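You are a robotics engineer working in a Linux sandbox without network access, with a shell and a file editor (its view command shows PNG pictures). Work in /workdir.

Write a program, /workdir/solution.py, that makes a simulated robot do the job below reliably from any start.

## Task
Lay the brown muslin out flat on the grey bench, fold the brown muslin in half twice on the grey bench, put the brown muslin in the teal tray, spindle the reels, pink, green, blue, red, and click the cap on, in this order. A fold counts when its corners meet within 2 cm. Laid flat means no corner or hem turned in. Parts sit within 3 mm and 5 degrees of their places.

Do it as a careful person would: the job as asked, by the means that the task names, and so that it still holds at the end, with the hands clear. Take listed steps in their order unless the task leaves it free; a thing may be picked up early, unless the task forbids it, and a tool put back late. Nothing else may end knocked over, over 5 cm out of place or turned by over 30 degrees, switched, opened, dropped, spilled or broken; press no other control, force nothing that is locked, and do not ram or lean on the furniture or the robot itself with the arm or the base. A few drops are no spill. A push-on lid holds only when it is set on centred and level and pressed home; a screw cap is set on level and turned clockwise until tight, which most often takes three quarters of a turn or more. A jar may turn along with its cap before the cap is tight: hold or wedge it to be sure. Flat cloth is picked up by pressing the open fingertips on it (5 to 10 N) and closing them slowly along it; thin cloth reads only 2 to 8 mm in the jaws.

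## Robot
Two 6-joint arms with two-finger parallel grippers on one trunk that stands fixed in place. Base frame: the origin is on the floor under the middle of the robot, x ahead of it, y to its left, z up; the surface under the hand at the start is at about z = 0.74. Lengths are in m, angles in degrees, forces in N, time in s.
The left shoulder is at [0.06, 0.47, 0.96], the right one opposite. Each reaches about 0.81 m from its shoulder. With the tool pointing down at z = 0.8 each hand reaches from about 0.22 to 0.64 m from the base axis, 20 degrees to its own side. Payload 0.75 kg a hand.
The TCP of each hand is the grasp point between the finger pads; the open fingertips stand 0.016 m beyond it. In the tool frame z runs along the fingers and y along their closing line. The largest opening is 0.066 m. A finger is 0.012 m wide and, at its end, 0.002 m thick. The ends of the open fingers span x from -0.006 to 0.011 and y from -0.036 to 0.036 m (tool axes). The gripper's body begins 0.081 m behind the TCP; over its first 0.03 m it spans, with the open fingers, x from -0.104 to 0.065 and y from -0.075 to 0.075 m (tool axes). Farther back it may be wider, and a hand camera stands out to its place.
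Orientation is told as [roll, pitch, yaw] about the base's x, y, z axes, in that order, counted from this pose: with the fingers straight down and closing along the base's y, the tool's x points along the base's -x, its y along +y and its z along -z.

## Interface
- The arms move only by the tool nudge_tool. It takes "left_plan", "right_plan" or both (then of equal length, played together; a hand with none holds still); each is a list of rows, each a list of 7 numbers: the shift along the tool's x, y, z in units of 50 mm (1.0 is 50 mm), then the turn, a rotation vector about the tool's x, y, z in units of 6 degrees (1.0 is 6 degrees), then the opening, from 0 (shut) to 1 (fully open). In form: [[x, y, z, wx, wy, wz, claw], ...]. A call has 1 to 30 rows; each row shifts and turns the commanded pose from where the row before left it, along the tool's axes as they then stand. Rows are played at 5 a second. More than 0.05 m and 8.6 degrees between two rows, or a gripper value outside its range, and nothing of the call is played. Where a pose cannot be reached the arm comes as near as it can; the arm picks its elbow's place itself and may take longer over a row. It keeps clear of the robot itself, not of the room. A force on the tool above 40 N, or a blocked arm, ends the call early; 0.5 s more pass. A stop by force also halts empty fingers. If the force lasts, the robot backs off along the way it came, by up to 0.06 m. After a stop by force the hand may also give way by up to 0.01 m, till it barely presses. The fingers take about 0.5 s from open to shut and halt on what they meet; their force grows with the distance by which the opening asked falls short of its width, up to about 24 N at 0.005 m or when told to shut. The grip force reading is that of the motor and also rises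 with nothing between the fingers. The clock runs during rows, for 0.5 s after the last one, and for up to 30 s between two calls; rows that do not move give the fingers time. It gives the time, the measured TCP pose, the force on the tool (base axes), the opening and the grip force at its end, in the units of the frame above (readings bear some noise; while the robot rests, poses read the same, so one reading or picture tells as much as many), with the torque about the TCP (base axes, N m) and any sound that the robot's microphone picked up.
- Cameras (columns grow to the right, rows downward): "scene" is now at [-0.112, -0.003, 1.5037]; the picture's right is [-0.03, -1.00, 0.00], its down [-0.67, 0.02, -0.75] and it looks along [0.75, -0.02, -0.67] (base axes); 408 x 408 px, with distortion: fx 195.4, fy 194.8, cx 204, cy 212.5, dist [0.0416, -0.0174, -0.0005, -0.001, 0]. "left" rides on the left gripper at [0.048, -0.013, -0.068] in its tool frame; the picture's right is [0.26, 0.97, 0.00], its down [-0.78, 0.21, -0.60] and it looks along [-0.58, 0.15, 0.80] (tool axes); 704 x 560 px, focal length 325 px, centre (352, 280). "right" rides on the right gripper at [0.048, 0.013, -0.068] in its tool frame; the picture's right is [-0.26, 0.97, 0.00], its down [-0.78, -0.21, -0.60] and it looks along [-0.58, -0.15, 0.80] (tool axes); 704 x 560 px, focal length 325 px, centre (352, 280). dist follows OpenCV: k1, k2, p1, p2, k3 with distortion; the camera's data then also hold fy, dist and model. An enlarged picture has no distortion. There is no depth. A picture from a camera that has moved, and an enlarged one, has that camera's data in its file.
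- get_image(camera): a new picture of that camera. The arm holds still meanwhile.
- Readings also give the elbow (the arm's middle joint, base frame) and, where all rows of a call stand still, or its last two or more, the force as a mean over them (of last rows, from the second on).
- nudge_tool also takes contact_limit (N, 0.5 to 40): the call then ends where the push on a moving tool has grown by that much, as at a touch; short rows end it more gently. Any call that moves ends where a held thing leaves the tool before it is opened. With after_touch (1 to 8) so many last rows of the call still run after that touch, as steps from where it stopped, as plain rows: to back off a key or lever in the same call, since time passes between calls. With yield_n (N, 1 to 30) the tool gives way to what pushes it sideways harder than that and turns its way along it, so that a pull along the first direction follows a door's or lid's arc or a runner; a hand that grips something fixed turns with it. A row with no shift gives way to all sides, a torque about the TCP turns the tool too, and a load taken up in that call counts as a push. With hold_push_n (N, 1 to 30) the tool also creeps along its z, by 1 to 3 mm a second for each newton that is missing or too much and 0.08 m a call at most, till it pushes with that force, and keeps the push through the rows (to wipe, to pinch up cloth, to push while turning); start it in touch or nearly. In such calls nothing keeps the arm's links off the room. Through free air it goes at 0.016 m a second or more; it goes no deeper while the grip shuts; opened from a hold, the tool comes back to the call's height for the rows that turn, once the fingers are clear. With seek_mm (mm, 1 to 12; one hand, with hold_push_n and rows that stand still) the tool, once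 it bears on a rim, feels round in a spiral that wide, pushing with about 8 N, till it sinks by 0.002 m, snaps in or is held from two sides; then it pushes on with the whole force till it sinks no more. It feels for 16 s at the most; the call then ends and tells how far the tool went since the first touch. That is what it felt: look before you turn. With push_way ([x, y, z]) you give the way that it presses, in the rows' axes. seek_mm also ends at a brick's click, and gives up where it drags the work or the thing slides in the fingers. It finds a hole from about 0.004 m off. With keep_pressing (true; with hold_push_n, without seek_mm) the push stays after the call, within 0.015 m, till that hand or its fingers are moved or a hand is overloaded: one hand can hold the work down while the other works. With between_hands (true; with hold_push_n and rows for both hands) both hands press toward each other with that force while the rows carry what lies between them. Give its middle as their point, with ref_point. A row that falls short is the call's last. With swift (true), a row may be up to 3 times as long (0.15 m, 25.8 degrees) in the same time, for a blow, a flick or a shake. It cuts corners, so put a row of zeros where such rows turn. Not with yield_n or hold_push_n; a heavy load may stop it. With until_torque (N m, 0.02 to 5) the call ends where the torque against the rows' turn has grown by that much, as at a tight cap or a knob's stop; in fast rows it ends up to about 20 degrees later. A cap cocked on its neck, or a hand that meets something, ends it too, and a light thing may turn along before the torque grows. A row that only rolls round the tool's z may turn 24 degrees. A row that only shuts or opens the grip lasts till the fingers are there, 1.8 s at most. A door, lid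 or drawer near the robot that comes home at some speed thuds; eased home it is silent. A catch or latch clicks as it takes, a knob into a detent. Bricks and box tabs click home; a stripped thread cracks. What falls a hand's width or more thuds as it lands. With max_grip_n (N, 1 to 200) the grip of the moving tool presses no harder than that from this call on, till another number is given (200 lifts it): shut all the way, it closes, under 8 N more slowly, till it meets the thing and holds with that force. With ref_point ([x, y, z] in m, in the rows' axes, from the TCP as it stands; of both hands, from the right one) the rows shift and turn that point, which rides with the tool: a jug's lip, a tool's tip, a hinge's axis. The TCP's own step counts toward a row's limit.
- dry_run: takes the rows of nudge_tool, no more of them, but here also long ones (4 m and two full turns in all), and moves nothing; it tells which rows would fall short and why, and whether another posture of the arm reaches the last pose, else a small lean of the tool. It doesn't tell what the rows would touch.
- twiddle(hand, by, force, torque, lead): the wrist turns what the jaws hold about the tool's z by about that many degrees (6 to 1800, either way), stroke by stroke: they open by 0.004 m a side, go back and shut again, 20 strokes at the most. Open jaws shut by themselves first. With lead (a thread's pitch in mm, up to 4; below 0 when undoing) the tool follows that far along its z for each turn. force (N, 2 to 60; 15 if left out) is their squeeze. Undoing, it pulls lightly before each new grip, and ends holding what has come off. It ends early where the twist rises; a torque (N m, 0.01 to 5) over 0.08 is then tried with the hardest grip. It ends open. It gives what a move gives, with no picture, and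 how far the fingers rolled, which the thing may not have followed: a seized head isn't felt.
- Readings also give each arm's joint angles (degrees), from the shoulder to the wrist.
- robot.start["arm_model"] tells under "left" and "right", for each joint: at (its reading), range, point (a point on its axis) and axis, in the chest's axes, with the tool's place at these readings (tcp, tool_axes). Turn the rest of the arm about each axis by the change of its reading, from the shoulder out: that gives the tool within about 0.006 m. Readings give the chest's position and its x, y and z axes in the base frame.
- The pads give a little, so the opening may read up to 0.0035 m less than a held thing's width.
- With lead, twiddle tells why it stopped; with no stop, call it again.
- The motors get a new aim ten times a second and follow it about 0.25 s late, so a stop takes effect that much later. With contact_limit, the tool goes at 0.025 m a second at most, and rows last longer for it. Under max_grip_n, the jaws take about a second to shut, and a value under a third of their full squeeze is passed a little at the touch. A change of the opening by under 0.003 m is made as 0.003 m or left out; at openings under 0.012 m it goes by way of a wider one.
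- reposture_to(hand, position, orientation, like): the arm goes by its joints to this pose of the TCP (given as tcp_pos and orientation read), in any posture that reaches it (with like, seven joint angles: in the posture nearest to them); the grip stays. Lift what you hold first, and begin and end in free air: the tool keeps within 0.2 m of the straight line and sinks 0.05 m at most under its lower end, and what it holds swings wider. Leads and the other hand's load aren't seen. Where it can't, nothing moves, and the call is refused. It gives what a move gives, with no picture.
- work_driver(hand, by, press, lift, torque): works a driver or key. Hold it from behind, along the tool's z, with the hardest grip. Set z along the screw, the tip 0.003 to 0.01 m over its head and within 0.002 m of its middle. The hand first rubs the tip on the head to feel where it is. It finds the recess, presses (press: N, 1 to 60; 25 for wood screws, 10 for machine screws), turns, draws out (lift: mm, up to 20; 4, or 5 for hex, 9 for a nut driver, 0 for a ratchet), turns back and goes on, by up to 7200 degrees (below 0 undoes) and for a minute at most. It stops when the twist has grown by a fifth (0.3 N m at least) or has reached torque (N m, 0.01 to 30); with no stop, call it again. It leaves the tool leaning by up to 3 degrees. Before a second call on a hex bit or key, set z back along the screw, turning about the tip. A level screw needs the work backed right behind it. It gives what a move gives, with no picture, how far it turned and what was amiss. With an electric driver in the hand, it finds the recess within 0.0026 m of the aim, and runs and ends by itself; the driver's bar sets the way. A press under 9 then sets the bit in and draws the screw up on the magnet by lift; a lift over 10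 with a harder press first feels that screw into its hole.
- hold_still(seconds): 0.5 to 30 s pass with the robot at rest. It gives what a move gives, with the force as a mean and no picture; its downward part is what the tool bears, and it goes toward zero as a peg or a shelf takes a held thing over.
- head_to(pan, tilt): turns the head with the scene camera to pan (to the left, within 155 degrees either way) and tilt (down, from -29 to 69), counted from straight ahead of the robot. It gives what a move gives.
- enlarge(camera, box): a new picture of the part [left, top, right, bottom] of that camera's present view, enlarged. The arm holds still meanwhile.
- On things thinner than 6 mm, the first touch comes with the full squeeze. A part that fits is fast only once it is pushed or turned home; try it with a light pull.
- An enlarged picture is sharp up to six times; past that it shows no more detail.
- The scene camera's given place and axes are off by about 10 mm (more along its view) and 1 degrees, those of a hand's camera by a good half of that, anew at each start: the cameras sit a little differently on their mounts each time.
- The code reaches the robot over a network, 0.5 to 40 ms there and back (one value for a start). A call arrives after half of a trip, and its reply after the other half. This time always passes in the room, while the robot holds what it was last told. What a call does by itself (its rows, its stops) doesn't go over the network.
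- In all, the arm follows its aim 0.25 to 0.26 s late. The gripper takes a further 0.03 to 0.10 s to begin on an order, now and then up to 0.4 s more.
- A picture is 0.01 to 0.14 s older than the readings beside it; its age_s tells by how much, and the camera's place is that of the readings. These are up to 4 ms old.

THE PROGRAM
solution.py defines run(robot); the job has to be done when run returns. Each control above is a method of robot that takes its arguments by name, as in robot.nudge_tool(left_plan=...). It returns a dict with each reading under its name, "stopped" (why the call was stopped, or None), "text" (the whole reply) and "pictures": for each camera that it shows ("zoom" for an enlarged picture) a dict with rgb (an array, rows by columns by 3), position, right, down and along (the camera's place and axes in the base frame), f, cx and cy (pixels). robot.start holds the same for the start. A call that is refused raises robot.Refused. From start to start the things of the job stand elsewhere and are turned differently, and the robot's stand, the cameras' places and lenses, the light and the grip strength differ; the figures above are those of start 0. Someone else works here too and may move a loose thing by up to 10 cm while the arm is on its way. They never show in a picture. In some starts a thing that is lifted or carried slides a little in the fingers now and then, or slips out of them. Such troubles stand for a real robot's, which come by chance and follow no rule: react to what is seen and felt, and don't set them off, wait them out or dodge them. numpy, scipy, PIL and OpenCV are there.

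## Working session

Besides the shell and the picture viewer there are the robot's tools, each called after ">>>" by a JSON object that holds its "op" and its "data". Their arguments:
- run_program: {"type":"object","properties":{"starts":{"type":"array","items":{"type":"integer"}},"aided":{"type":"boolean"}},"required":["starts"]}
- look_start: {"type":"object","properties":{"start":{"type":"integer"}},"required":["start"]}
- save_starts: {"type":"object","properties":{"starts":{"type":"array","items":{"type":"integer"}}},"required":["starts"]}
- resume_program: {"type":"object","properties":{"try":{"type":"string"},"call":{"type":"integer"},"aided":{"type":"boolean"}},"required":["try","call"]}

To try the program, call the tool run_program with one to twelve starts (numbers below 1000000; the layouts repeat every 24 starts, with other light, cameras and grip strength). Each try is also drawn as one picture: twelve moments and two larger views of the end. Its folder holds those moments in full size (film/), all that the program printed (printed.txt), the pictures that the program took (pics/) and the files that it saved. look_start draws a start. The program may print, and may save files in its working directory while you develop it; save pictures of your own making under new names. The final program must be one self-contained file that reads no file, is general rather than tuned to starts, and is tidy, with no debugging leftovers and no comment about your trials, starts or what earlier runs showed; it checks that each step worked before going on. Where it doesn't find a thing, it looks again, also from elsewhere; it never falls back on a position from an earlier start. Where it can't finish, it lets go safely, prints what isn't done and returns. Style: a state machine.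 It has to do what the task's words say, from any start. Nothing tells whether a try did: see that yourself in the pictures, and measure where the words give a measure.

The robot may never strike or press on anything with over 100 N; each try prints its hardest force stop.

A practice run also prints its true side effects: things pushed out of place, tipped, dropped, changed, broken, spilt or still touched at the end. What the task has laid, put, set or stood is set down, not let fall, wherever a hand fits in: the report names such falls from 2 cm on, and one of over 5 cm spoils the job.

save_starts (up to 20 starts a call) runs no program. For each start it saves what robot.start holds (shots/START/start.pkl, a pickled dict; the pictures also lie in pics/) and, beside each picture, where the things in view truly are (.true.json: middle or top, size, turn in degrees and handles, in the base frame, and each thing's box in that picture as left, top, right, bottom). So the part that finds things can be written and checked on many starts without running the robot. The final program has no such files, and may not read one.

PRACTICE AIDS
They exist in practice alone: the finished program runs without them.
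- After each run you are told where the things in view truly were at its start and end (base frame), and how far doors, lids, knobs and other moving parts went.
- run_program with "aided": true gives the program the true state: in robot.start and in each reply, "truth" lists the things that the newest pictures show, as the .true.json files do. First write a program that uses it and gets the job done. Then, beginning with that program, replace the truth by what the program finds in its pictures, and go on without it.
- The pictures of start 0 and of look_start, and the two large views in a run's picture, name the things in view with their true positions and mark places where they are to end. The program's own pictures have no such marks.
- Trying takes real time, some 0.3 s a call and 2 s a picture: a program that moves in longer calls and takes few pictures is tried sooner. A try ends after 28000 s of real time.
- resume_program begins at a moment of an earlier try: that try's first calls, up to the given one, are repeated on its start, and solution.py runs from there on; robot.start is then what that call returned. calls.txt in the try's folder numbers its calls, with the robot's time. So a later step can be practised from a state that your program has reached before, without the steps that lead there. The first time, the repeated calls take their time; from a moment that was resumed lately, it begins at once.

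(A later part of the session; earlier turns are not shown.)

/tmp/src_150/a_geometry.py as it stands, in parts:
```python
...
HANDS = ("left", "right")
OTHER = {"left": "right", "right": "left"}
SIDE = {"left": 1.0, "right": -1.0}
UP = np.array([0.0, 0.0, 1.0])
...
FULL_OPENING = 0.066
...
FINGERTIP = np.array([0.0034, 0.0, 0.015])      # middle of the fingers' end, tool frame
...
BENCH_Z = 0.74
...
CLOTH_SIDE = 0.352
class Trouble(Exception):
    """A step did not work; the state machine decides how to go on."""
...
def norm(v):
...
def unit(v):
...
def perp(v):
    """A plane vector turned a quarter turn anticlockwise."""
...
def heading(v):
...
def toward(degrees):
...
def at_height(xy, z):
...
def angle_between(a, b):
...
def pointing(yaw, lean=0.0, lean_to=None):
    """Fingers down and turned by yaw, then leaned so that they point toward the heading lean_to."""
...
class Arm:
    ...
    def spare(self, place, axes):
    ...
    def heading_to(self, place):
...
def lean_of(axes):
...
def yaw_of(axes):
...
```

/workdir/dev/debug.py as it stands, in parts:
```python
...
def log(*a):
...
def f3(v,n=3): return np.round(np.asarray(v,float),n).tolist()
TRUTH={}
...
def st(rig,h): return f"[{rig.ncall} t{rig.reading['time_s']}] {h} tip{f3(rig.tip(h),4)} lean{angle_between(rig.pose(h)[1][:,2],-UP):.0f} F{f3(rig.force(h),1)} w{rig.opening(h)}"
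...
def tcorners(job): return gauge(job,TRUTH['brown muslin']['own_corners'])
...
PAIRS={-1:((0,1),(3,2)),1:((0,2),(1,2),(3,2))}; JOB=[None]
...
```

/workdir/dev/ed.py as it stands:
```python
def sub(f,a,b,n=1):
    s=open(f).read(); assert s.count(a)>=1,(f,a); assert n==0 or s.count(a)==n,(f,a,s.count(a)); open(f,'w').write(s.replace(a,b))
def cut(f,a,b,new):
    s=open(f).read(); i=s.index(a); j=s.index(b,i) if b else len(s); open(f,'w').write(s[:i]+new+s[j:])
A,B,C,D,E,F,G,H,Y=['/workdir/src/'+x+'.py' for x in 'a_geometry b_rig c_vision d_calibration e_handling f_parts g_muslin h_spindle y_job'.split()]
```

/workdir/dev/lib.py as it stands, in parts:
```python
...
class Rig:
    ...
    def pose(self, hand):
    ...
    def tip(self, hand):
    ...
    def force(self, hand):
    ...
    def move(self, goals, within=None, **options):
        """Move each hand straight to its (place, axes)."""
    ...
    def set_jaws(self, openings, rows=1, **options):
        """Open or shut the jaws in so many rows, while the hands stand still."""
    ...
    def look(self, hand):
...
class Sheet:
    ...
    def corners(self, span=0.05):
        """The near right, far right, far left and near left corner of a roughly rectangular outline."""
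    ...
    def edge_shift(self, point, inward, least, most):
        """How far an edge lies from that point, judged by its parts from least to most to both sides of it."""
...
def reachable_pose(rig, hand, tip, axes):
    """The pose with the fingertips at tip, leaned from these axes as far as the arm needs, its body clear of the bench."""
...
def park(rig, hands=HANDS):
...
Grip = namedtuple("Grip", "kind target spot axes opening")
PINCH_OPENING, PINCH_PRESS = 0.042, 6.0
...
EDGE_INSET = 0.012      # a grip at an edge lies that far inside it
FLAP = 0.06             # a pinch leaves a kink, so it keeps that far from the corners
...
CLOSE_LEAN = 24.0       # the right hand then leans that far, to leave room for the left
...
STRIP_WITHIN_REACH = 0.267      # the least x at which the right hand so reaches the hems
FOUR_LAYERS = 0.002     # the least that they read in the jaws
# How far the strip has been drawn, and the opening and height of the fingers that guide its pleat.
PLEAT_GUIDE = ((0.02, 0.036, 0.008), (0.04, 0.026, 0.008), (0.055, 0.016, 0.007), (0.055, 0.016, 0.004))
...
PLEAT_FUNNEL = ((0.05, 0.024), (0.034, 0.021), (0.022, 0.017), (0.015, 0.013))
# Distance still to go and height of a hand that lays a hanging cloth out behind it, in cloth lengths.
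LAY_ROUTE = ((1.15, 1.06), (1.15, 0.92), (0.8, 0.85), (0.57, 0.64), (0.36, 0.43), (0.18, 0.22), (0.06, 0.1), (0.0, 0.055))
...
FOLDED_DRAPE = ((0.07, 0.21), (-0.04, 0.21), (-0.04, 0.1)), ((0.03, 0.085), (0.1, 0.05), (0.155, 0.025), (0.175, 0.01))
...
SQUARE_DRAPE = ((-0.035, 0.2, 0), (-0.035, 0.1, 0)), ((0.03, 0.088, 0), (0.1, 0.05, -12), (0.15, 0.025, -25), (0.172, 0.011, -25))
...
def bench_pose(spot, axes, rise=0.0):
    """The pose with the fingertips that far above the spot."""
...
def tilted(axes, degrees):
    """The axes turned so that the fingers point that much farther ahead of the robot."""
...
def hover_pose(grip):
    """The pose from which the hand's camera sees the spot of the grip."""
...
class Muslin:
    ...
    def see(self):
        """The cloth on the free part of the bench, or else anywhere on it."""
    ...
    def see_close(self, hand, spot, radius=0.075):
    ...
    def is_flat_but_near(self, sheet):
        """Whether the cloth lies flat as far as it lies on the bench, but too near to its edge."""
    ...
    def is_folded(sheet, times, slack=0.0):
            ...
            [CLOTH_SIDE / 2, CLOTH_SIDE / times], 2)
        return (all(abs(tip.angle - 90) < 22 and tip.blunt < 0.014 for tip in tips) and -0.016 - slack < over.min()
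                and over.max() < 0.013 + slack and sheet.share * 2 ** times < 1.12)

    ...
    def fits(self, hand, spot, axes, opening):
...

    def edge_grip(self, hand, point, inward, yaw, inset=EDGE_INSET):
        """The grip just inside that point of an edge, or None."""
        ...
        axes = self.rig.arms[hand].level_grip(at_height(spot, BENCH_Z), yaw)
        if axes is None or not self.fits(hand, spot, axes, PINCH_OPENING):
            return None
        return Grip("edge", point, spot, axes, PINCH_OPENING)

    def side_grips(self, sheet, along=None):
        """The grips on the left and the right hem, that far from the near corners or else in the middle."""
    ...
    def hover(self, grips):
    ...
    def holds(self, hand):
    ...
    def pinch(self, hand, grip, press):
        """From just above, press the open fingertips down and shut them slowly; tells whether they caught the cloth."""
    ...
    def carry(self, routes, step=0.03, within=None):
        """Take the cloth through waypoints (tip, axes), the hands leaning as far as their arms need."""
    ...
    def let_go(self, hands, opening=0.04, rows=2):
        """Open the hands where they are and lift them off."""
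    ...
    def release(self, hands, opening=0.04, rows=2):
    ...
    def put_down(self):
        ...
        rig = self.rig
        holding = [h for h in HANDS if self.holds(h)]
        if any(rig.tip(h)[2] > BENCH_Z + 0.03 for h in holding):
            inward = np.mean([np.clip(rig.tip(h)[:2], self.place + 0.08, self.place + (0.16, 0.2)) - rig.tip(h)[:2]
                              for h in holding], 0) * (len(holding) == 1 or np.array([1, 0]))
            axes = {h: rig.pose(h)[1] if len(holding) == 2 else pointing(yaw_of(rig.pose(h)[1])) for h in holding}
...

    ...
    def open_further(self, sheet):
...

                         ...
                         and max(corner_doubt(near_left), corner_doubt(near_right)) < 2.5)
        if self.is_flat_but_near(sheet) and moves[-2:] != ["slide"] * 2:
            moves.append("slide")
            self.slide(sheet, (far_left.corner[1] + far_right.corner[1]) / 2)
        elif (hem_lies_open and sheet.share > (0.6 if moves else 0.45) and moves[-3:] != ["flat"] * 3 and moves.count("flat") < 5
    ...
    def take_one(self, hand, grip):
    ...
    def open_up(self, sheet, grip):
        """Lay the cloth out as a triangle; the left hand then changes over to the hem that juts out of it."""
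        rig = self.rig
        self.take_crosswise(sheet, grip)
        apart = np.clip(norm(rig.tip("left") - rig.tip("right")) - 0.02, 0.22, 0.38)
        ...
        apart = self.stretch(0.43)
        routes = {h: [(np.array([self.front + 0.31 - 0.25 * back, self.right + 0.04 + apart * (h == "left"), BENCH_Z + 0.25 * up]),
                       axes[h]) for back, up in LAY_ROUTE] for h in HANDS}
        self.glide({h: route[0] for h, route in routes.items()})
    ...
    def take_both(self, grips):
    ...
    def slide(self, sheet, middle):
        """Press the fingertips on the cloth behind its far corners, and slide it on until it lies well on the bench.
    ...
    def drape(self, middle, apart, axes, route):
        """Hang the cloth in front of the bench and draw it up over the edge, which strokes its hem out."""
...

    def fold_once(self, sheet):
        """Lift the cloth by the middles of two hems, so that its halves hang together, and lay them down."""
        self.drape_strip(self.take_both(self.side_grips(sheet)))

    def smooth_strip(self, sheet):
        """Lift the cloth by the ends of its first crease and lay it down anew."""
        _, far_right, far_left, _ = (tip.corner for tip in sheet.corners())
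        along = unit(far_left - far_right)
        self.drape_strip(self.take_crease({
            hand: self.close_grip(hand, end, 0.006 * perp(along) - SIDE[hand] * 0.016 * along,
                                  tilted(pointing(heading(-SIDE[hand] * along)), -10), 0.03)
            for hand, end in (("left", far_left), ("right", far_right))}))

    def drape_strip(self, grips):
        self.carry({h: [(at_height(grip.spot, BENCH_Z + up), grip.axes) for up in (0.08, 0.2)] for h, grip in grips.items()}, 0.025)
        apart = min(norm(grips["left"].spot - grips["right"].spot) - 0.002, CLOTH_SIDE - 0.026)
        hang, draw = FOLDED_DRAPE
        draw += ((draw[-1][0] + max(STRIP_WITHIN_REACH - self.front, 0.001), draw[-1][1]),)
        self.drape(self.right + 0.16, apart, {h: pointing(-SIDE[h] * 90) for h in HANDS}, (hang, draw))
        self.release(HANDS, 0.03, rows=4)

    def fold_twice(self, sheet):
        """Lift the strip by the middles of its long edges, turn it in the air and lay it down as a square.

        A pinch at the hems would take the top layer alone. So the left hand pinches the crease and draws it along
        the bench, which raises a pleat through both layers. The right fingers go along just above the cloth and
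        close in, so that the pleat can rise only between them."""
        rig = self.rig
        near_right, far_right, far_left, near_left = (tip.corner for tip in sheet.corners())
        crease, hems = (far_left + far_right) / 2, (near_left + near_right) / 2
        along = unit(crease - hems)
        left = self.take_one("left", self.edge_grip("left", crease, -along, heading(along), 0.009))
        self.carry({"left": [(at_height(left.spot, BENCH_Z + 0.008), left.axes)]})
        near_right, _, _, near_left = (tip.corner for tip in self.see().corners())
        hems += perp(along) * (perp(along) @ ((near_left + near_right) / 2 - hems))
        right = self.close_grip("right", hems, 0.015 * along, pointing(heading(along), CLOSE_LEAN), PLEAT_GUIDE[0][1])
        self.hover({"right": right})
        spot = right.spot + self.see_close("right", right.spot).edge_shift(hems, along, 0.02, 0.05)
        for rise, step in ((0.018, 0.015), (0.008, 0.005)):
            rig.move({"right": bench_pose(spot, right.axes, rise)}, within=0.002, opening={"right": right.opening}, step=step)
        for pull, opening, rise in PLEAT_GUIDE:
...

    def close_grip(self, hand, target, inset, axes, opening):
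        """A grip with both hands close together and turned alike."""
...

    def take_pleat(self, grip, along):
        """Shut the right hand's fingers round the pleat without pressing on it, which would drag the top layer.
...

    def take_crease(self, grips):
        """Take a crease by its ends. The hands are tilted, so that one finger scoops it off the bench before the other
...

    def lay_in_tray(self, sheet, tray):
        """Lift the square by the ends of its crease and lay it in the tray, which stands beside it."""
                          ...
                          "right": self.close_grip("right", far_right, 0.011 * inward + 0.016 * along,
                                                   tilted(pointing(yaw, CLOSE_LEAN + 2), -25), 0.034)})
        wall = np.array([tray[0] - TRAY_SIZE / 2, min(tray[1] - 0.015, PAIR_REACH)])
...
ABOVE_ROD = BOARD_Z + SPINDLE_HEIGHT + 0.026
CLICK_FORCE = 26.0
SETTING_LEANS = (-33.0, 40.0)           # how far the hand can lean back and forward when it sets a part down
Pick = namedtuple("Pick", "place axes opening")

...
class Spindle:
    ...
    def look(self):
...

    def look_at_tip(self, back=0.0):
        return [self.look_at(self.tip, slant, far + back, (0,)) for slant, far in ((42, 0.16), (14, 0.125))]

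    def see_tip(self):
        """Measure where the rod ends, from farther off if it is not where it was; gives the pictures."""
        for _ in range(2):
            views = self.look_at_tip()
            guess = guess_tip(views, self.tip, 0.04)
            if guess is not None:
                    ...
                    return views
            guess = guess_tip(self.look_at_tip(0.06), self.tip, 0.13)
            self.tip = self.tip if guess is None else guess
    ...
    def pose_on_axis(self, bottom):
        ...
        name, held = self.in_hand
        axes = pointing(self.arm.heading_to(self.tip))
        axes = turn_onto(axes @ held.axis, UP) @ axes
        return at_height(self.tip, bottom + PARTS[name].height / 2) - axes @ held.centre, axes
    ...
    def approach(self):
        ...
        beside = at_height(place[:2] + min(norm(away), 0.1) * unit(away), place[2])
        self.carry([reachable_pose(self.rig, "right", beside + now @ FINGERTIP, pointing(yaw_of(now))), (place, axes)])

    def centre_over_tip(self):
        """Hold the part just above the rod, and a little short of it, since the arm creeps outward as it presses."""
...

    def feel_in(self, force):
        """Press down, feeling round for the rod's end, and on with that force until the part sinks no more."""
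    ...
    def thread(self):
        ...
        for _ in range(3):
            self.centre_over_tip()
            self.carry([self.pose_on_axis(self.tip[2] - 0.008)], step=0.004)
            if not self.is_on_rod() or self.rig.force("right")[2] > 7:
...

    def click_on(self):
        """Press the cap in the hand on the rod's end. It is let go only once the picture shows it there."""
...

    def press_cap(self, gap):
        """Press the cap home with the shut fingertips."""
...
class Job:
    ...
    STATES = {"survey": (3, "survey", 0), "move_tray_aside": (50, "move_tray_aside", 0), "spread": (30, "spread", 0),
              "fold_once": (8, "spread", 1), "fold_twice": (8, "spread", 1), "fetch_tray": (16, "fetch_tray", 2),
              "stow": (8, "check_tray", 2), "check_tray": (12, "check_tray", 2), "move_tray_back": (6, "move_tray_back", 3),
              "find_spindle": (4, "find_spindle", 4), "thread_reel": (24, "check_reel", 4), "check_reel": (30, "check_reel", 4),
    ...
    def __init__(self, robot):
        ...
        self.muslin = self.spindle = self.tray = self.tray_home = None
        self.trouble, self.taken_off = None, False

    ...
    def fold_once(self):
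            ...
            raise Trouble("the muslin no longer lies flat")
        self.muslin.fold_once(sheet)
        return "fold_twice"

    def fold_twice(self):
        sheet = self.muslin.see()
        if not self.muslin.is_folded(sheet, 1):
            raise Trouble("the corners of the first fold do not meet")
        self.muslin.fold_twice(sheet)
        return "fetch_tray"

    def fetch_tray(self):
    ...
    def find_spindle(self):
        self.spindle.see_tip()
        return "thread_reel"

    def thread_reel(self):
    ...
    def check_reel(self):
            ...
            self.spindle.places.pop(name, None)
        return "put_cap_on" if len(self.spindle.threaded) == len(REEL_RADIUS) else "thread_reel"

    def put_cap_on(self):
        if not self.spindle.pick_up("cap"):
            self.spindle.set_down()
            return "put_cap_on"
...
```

```bash
cd /workdir; python - <<'EOF'
exec(open('/workdir/dev/ed.py').read())
# ---- fold 2
cut(G,'    def take_pleat(self, grip, along):','    def take_crease(self, grips):','')
cut(G,'FOUR_LAYERS = ','# Distance still to go and height','''FOUR_LAYERS = 0.0024, 0.0065    # what they read in the jaws; more is a fold that stands crosswise and holds them apart
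# How far the strip has been drawn, and the opening and height of the fingers that keep its pleat upright.
PLEAT_GUIDE = ((0.025, 0.024, 0.013), (0.05, 0.02, 0.013), (0.06, 0.02, 0.013), (0.07, 0.02, 0.013))
''')
cut(G,'    def fold_once(self, sheet):','    def close_grip(self','''    def fold_once(self, sheet):
        """Lift the cloth by the middles of two hems, so that its halves hang together, and lay them down."""
        grips = self.take_both(self.side_grips(sheet))
        self.drape_strip(grips, min(norm(grips["left"].spot - grips["right"].spot) - 0.002, CLOTH_SIDE - 0.026))

    @staticmethod
    def is_strip(sheet):
        """Whether the cloth still lies folded once, if with a pleat across it."""
        near_right, far_right, far_left, near_left = (tip.corner for tip in sheet.corners())
        return (0.37 < sheet.share < 0.54 and norm(far_left - far_right) > 0.26 and abs(heading(far_left - far_right) - 90) < 25
                and max(abs(norm(end) - CLOTH_SIDE / 2) for end in (far_left - near_left, far_right - near_right)) < 0.02)

    def smooth_strip(self, sheet):
        """Lift the cloth by the ends of its first crease and lay it down anew."""
        near_right, far_right, far_left, near_left = (tip.corner for tip in sheet.corners())
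        grips = {}
        for hand, end, inward in (("left", far_left, unit(near_left - far_left)), ("right", far_right, unit(near_right - far_right))):
            aside = SIDE[hand] * perp(inward)
            grips[hand] = self.close_grip(hand, end, 0.006 * inward + 0.016 * aside, tilted(pointing(heading(aside)), -10), 0.03)
        self.drape_strip(self.take_crease(grips, {h: (0.0005, FOUR_LAYERS[1]) for h in HANDS}), CLOTH_SIDE - 0.035)

    def drape_strip(self, grips, apart):
        checkpoint(JOB[0], 'gripped')  #D
        self.carry({h: [(at_height(grip.spot, BENCH_Z + up), grip.axes) for up in (0.08, 0.2)] for h, grip in grips.items()}, 0.025)
        peek(self.rig, 'lifted')  #D
        hang, draw = FOLDED_DRAPE
        draw += ((draw[-1][0] + max(STRIP_WITHIN_REACH - self.front, 0.001), draw[-1][1]),)
        self.drape(self.right + 0.16, apart, {h: pointing(-SIDE[h] * 90) for h in HANDS}, (hang, draw))
        self.release(HANDS, 0.03, rows=4)
        peek(self.rig, 'once')  #D

    def fold_twice(self, sheet, opening):
        """Lift the strip by the middles of its long edges, turn it in the air and lay it down as a square.

        A pinch at the hems would take the top layer alone. So the left hand pinches the crease, which raises a ridge
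        through both layers, and the right hand takes that."""
        near_right, far_right, far_left, near_left = (tip.corner for tip in sheet.corners())
        crease, hems = (far_left + far_right) / 2, (near_left + near_right) / 2
        along = unit(crease - hems)
        left = self.take_one("left", self.edge_grip("left", crease, -along, heading(along), 0.009, opening))
        self.carry({"left": [(at_height(left.spot, BENCH_Z + 0.008), left.axes)]})
        near_right, _, _, near_left = (tip.corner for tip in self.see().corners())
        log('  pleat', opening, f3(CLOTH_SIDE - norm(near_left - near_right)), f3(((near_left + near_right) / 2 - hems) * 1000, 0))  #D
        hems += perp(along) * (perp(along) @ ((near_left + near_right) / 2 - hems))
        self.take_pleat(left, self.close_grip("right", hems, 0.015 * along, pointing(heading(along), CLOSE_LEAN), 0.026), along)
        peek(self.rig, 'ridge')  #D
        checkpoint(JOB[0], 'gripped2')  #D
        self.drape_square(((0.0, 0.11), (0.0, 0.2)), np.array([self.front, self.square_middle]), SQUARE_DRAPE)

    def take_pleat(self, left, right, along):
        """The left hand draws the strip along, so that the ridge grows into a pleat. The right fingers go with it,
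        clear of the flat cloth, and keep it upright; then they come down and shut at its foot."""
        rig = self.rig
        self.hover({"right": right})
        spot = right.spot + self.see_close("right", right.spot).edge_shift(right.target, along, 0.02, 0.05)
        rig.move({"right": bench_pose(spot, right.axes, PLEAT_GUIDE[0][2])}, within=0.002, opening={"right": right.opening}, step=0.015)
        save(f'g{rig.ncall:03d}', rig.look("right"))  #D
        for pull, opening, rise in PLEAT_GUIDE:
            here = spot + 0.9 * pull * along
            axes = reachable_pose(rig, "right", at_height(here, BENCH_Z + 0.003), right.axes)[1]
            rig.move({"left": bench_pose(left.spot + pull * along, left.axes, 0.006), "right": bench_pose(here, axes, rise)},
                     step=0.01, opening={"right": opening})
            if pull >= 0.05:
                log('  guide', f3(here), st(rig, "right")); save(f'g{rig.ncall:03d}', rig.look("right"))  #D
                rig.move({"right": bench_pose(here, axes, 0.003)}, within=0.002, step=0.01, opening={"right": 0.015})
                rig.set_jaws({"right": 0.0})
                log('  pleat shut', st(rig, "right"), [round(1000 * norm((p - rig.tip('right'))[:2])) for p in (peek(rig, 'shut') or tcorners(rig))] if TRUTH else ''); save(f'g{rig.ncall:03d}', rig.look("right"))  #D
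                if FOUR_LAYERS[0] <= rig.opening("right") <= FOUR_LAYERS[1]:
                    return
                rig.set_jaws({"right": opening})
                rig.move({"right": bench_pose(here, axes, rise)}, step=0.01)
        raise Trouble("the fingers did not catch all layers")

''')
sub(G,'''    def edge_grip(self, hand, point, inward, yaw, inset=EDGE_INSET):''','''    def edge_grip(self, hand, point, inward, yaw, inset=EDGE_INSET, opening=PINCH_OPENING):''')
sub(G,'''        if axes is None or not self.fits(hand, spot, axes, PINCH_OPENING):
            return None
        return Grip("edge", point, spot, axes, PINCH_OPENING)''','''        if axes is None or not self.fits(hand, spot, axes, opening):
            return None
        return Grip("edge", point, spot, axes, opening)''')
cut(G,'    def take_crease(self, grips):','    def lay_in_tray(self','''    def take_crease(self, grips, readings):
        """Take a crease by its ends, so that the jaws read within these limits. The hands are tilted, so that one finger
        scoops it off the bench before the other touches the top layer."""
        rig, along = self.rig, unit(grips["left"].target - grips["right"].target)
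        inward = perp(along)
        self.hover(grips)
        for hand, grip in grips.items():
            for deeper in (0.0, 0.003, -0.002, 0.005):
                near, aside = self.see_close(hand, grip.target), -SIDE[hand] * along
                shift = (near.edge_shift(grip.target + 0.025 * aside, inward, 0.0, 0.02)
                         + near.edge_shift(grip.target + 0.03 * inward, aside, 0.0, 0.02))
                grips[hand] = grip = grip._replace(target=grip.target + shift, spot=grip.spot + shift)
                if self.pinch(hand, grip._replace(spot=grip.spot + deeper * inward), 4.0):
                    if readings[hand][0] <= rig.opening(hand) <= readings[hand][1]:
                        break
                    rig.move({hand: bench_pose(grip.spot, grip.axes, 0.005)}, step=0.01)
                    rig.set_jaws({hand: 0.022}, rows=2)
                    rig.move({hand: (rig.pose(hand)[0] + 0.025 * UP, grip.axes)}, step=0.02)
                    rig.move({hand: hover_pose(grip)}, opening={hand: FULL_OPENING})
            else:
                raise Trouble("the fingers did not catch the crease")
            peek(self.rig, hand, PAIRS[1])  #D
        return grips

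''')
sub(G,'''tilted(pointing(yaw, CLOSE_LEAN + 2), -25), 0.034)})''','''tilted(pointing(yaw, CLOSE_LEAN + 2), -25), 0.034)},
                         {"left": (0.0005, FOUR_LAYERS[1]), "right": FOUR_LAYERS})''')
sub(G,'all(abs(tip.angle - 90) < 22 and tip.blunt < 0.014 for tip in tips) and -0.016 - slack < over.min()','all(abs(tip.angle - 90) < 28 and tip.blunt < 0.014 for tip in tips) and -0.018 - slack < over.min()')
# ---- put down: the empty hand first
sub(G,'''        holding = [h for h in HANDS if self.holds(h)]
''','''        holding = [h for h in HANDS if self.holds(h)]
        with contextlib.suppress(Trouble):
            park(rig, [OTHER[h] for h in holding if OTHER[h] not in holding])
''')
# ---- dog-ear
sub(G,'''        routes = {h: [(np.array([self.front + 0.31 - 0.25 * back, self.right + 0.04 + apart * (h == "left"), BENCH_Z + 0.25 * up]),
                       axes[h]) for back, up in LAY_ROUTE] for h in HANDS}''','''        lowest = {"left": 0.0, "right": FLAP + 0.02}
        routes = {h: [(np.array([self.front + 0.31 - 0.25 * back, self.right + 0.04 + apart * (h == "left"),
                                 BENCH_Z + max(0.25 * up, lowest[h])]), axes[h]) for back, up in LAY_ROUTE] for h in HANDS}''')
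sub(G,'''        """Lay the cloth out as a triangle; the left hand then changes over to the hem that juts out of it."""''','''        """Lay the cloth out as a triangle; the left hand then changes over to the hem that juts out of it.

        The right hand keeps its corner hanging free, since it would stay creased if it were folded under."""''')
sub(G,'''        if self.is_flat_but_near(sheet) and moves[-2:] != ["slide"] * 2:
            moves.append("slide")
            self.slide(sheet, (far_left.corner[1] + far_right.corner[1]) / 2)''','''        middle = (far_left.corner[1] + far_right.corner[1]) / 2
        if self.is_flat_but_near(sheet) and middle < self.place[1] + CLOTH_SIDE / 2 + 0.015 and moves[-2:] != ["slide"] * 2:
            moves.append("slide")
            self.slide(sheet, middle)''')
# ---- job
sub(Y,'''              "fold_once": (8, "spread", 1), "fold_twice": (8, "spread", 1), "fetch_tray": (16, "fetch_tray", 2),
''','''              "fold_once": (8, "spread", 1), "fold_twice": (20, "smooth_strip", 1), "smooth_strip": (16, "spread", 1),
              "fetch_tray": (16, "fetch_tray", 2),
''')
sub(Y,'''        self.muslin.fold_once(sheet)
        return "fold_twice"
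''','''        self.muslin.fold_once(sheet)
        self.ridge_pinches = list(RIDGE_PINCHES)
        return "fold_twice"
''')
sub(Y,'''            raise Trouble("the corners of the first fold do not meet")
        self.muslin.fold_twice(sheet)
        return "fetch_tray"
''','''            self.trouble = "the corners of the first fold do not meet"
            return "spread"
        self.muslin.fold_twice(sheet, self.ridge_pinches.pop(0))
        return "fetch_tray"

    def smooth_strip(self):
        sheet = self.muslin.see()
        if not (self.ridge_pinches and self.muslin.is_strip(sheet)):
            return "spread"
        self.muslin.smooth_strip(sheet)
        return "fold_twice"
''')
sub(Y,'self.trouble, self.taken_off = None, False','self.trouble, self.taken_off, self.ridge_pinches = None, False, []')
sub(G,'# How far the strip has been drawn,','RIDGE_PINCHES = 0.042, 0.032, 0.038     # the openings to try for the pinch that raises the ridge of the second fold\n# How far the strip has been drawn,')
sub(Y,'''    def put_cap_on(self):
''','''    def put_cap_on(self):
        self.spindle.see_tip(CAP_TURN)
''')
sub(Y,'''            self.spindle.see_tip()
            return "put_cap_on"
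''','''            return "put_cap_on"
''')
# ---- cap
sub(H,'CLICK_FORCE = 26.0\n','CLICK_FORCE = 26.0\nCAP_TURN = -90.0                        # the jaws so close along the way that the arm creeps, and the cap cannot swing that way\n')
sub(H,'''    def look_at_tip(self, back=0.0):
        return [self.look_at(self.tip, slant, far + back, (0,)) for''','''    def look_at_tip(self, turned=0.0, back=0.0):
        return [self.look_at(self.tip, slant, far + back, (turned,)) for''')
sub(H,'def see_tip(self):','def see_tip(self, turned=0.0):')
sub(H,'''            views = self.look_at_tip()
            guess''','''            views = self.look_at_tip(turned)
            guess''')
sub(H,'self.look_at_tip(0.06)','self.look_at_tip(turned, 0.06)')
sub(H,'''        axes = pointing(self.arm.heading_to(self.tip))
        axes = turn_onto''','''        axes = pointing(self.arm.heading_to(self.tip) + CAP_TURN * (name == "cap"))
        axes = turn_onto''')
sub(H,'''        self.carry([reachable_pose(self.rig, "right", beside + now @ FINGERTIP, pointing(yaw_of(now))), (place, axes)])''',
'''        self.carry([reachable_pose(self.rig, "right", beside + now @ FINGERTIP, pointing(yaw))
                    for yaw in (yaw_of(now), self.arm.heading_to(self.tip))] + [(place, axes)])''')
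cut(H,'    def centre_over_tip(self):','    def feel_in(self','''    def centre_over_tip(self, heights):
        """Bring the part to these heights over the rod's end, a little short of it, since the arm creeps outward as it presses."""
        self.see_in_hand()
        name, (place, axes) = self.in_hand[0], self.pose_on_axis(self.tip[2])
        if self.arm.spare(place, axes) < -2 or lean_of(axes) > (15 if name == "cap" else 40):
            raise Trouble(f"the {name} part has swung round in the jaws")
        short = at_height(0.0005 * toward(self.arm.heading_to(self.tip)), 0.0)
        for height in heights:
            for _ in range(8 if height > 0.003 else 2):
                self.carry([(place - short + height * UP, axes)], step=0.008)
                if norm((self.bottom() + short - self.tip)[:2]) < 0.0008:
                    break
            log('   over', f3((self.bottom() - self.tip) * 1000, 1), f3(self.rig.force('right'), 1), f3(self.arm.spare(place, axes), 0))  #D

''')
sub(H,'''            self.centre_over_tip()
            self.carry([self.pose_on_axis(self.tip[2] - 0.008)]''','''            self.centre_over_tip([0.005])
            self.carry([self.pose_on_axis(self.tip[2] - 0.008)]''')
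cut(H,'    def click_on(self):','    def press_cap(self','''    def cap_sits(self):
        """Whether the cap in the hand was heard to click, or else is seen to stand upright round the rod's end."""
        heard = self.rig.reading["text"].partition("heard:")[2].partition("\\n")[0]
        if "snap" in heard or "click" in heard:
            return True
        self.see_in_hand()
        upright = angle_between(self.rig.pose("right")[1] @ self.in_hand[1].axis, UP) < 15
        log('   cap bottom', f3((self.bottom() - self.tip) * 1000, 1), upright)  #D
        return upright and self.bottom()[2] < self.tip[2] - 0.003 and self.off_axis() < 0.0055

    def click_on(self):
        """Press the cap in the hand on the rod's end. It is let go only once it sits there."""
        self.approach()
        for _ in range(3):
            self.centre_over_tip([0.005, 0.0015, -0.002])
            self.feel_in(CLICK_FORCE)
            if self.cap_sits():
                self.let_go(0.04)
                return
            self.back_off()
        raise Trouble("the cap does not go on the rod")

''')
EOF
grep -n "def perp" -A3 src/a_geometry.py; grep -n "^SIDE" src/a_geometry.py
cat > dev/t53.py <<'EOF'
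def STOP(job,t): return t>LIMIT[0] or job.state=='move_tray_back'
LIMIT=[900]
_survey=Job.survey
def survey(self):
    _survey(self); return 'put_cap_on'
Job.survey=survey
_cc=Job.check_cap; _pc=Job.put_cap_on
def check_cap(self):
    if self.rig.reading['time_s']>230: park(self.rig); return 'move_tray_aside'
    s=_cc(self)
    if s=='done':
        self.spindle.places.pop('cap',None); self.muslin.posts=self.spindle.posts(); log('CAP DONE',self.rig.reading['time_s']); return 'move_tray_aside'
    return s
Job.check_cap=check_cap
EOF
python build.py dev/t53.py; cat dev/mock.py | head -70
```

```text
65:def perp(v):
66-    """A plane vector turned a quarter turn anticlockwise."""
67-    v = np.asarray(v, float)
68-    return np.stack([-v[..., 1], v[..., 0]], -1)
19:SIDE = {"left": 1.0, "right": -1.0}
# kinematic stand-in for smoke tests: python dev/mock.py after a debug build
import os,sys,glob
os.makedirs('/tmp/mock_start0',exist_ok=True); os.chdir('/tmp/mock_start0')
exec(open('/workdir/solution.py').read())
_LOG[0]=sys.stdout
def save(*a): pass
def checkpoint(*a): pass
def snap(*a): pass
def peek(*a): pass
class Fake:
    class Refused(Exception): pass
    def __init__(s,reading): s.r=dict(reading); s.width={'left':0.002,'right':0.002}
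    def nudge_tool(s,left_plan=None,right_plan=None,**k):
        for h,plan in (('left',left_plan),('right',right_plan)):
            if plan is None: continue
            p,a=read_pose(s.r,h)
            for row in plan:
                row=np.array(row); assert norm(row[:3])<=1.0001 and norm(row[3:6])*6<=8.6 and 0<=row[6]<=1,row
                p=p+a@row[:3]*0.05; a=a@turn(np.radians(row[3:6]*6)); s.r['time_s']=round(s.r['time_s']+0.2,1)
            s.r[h+'_tcp_pos']=p; s.r[h+'_orientation']=Rotation.from_matrix(a@FINGERS_DOWN.T).as_euler('xyz',degrees=True); s.r[h+'_opening']=max(row[6]*0.066,s.width[h])
        s.r['stopped']=None; s.r['text']=''; return dict(s.r)
def load(d,k=0):
    job=Job.__new__(Job); state,T=_U(open(sorted(glob.glob(d+'/ck_*.pkl'))[k],'rb')).load(); job.__dict__.update(state); job.rig.robot=Fake(job.rig.reading); JOB[0]=job; return job
def view(f):
    D,T=pickle.load(open(f,'rb')); v=View.__new__(View); v.__dict__=D; return v
```

```bash
cd /workdir; cat > dev/names.py <<'EOF'
import symtable,builtins,sys,ast,re
src=open(sys.argv[1] if len(sys.argv)>1 else '/workdir/solution.py').read()
top=symtable.symtable(src,'s','exec'); G={s.get_name() for s in top.get_symbols() if s.is_assigned() or s.is_imported() or s.is_namespace()}|set(dir(builtins))
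def walk(t):
    for s in t.get_symbols():
        if s.is_referenced() and s.is_global() and s.get_name() not in G: print('UNDEFINED',t.get_name(),s.get_name())
    for c in t.get_children(): walk(c)
walk(top)
tree=ast.parse(src); defs={n.name for n in ast.walk(tree) if isinstance(n,(ast.FunctionDef,ast.ClassDef))}|{t.attr for n in ast.walk(tree) if isinstance(n,ast.Attribute) and isinstance(n.ctx,ast.Store) for t in [n]}|{n.id for n in ast.walk(tree) if isinstance(n,ast.Name) and isinstance(n.ctx,ast.Store)}
for n in ast.walk(tree):
    if isinstance(n,ast.Attribute) and re.search(r'(^self|^rig|\.rig|\.muslin|\.spindle|\.arm|^sheet)$',ast.unparse(n.value)) and n.attr not in defs: print('ATTR',n.lineno,ast.unparse(n))
for name in sorted(G-set(dir(builtins))|{n.name for n in ast.walk(tree) if isinstance(n,ast.FunctionDef)}):
    if len(re.findall(r'\b'+name+r'\b',src))<2 and not name.startswith('__'): print('UNUSED',name)
EOF
python dev/names.py; cat > /tmp/m.py <<'EOF'
exec(open('/workdir/dev/mock.py').read())
for d in ('145_start14','145_start12'):
    job=load('/workdir/runs/'+d); sp=job.spindle; rig=job.rig
    Spindle.look=lambda s:None
    sp.look_at_tip(CAP_TURN); print(st(rig,'right'),yaw_of(rig.pose('right')[1]))
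    sp.in_hand=('cap',Lie(np.array([0.004,0,0.009]),np.array([0,0,-1.0]))); rig.robot.width['right']=0.021; rig.set_jaws({'right':0})
    Spindle.see_in_hand=lambda s:None
    sp.approach(); sp.centre_over_tip([0.005,0.0015,-0.002]); print(yaw_of(rig.pose('right')[1]))
EOF
OMP_NUM_THREADS=1 python /tmp/m.py
```

```text
UNUSED _copy
UNUSED _pc
UNUSED persistent_id
UNUSED persistent_load
UNUSED reducer_override
[47 t70.7] right tip[0.5589, -0.2567, 0.9051] lean1 F[-0.9, -0.5, -0.2] w0.066 -65.52238178186354
   over [0.3, 0.2, 9.3] [-0.9, -0.5, -0.2] 9.0
   over [0.2, 0.2, 5.2] [-0.9, -0.5, -0.2] 9.0
   over [0.1, 0.1, 1.1] [-0.9, -0.5, -0.2] 9.0
-65.49775746003185
[47 t70.2] right tip[0.5072, -0.2087, 0.9063] lean1 F[-1.1, 0.3, -0.7] w0.066 -57.82929980755364
   over [-0.5, 1.8, 10.7] [-1.1, 0.3, -0.7] 9.0
   over [-0.7, 2.0, 6.8] [-1.1, 0.3, -0.7] 9.0
   over [-0.8, 2.2, 2.8] [-1.1, 0.3, -0.7] 9.0
-57.97402307033434
```

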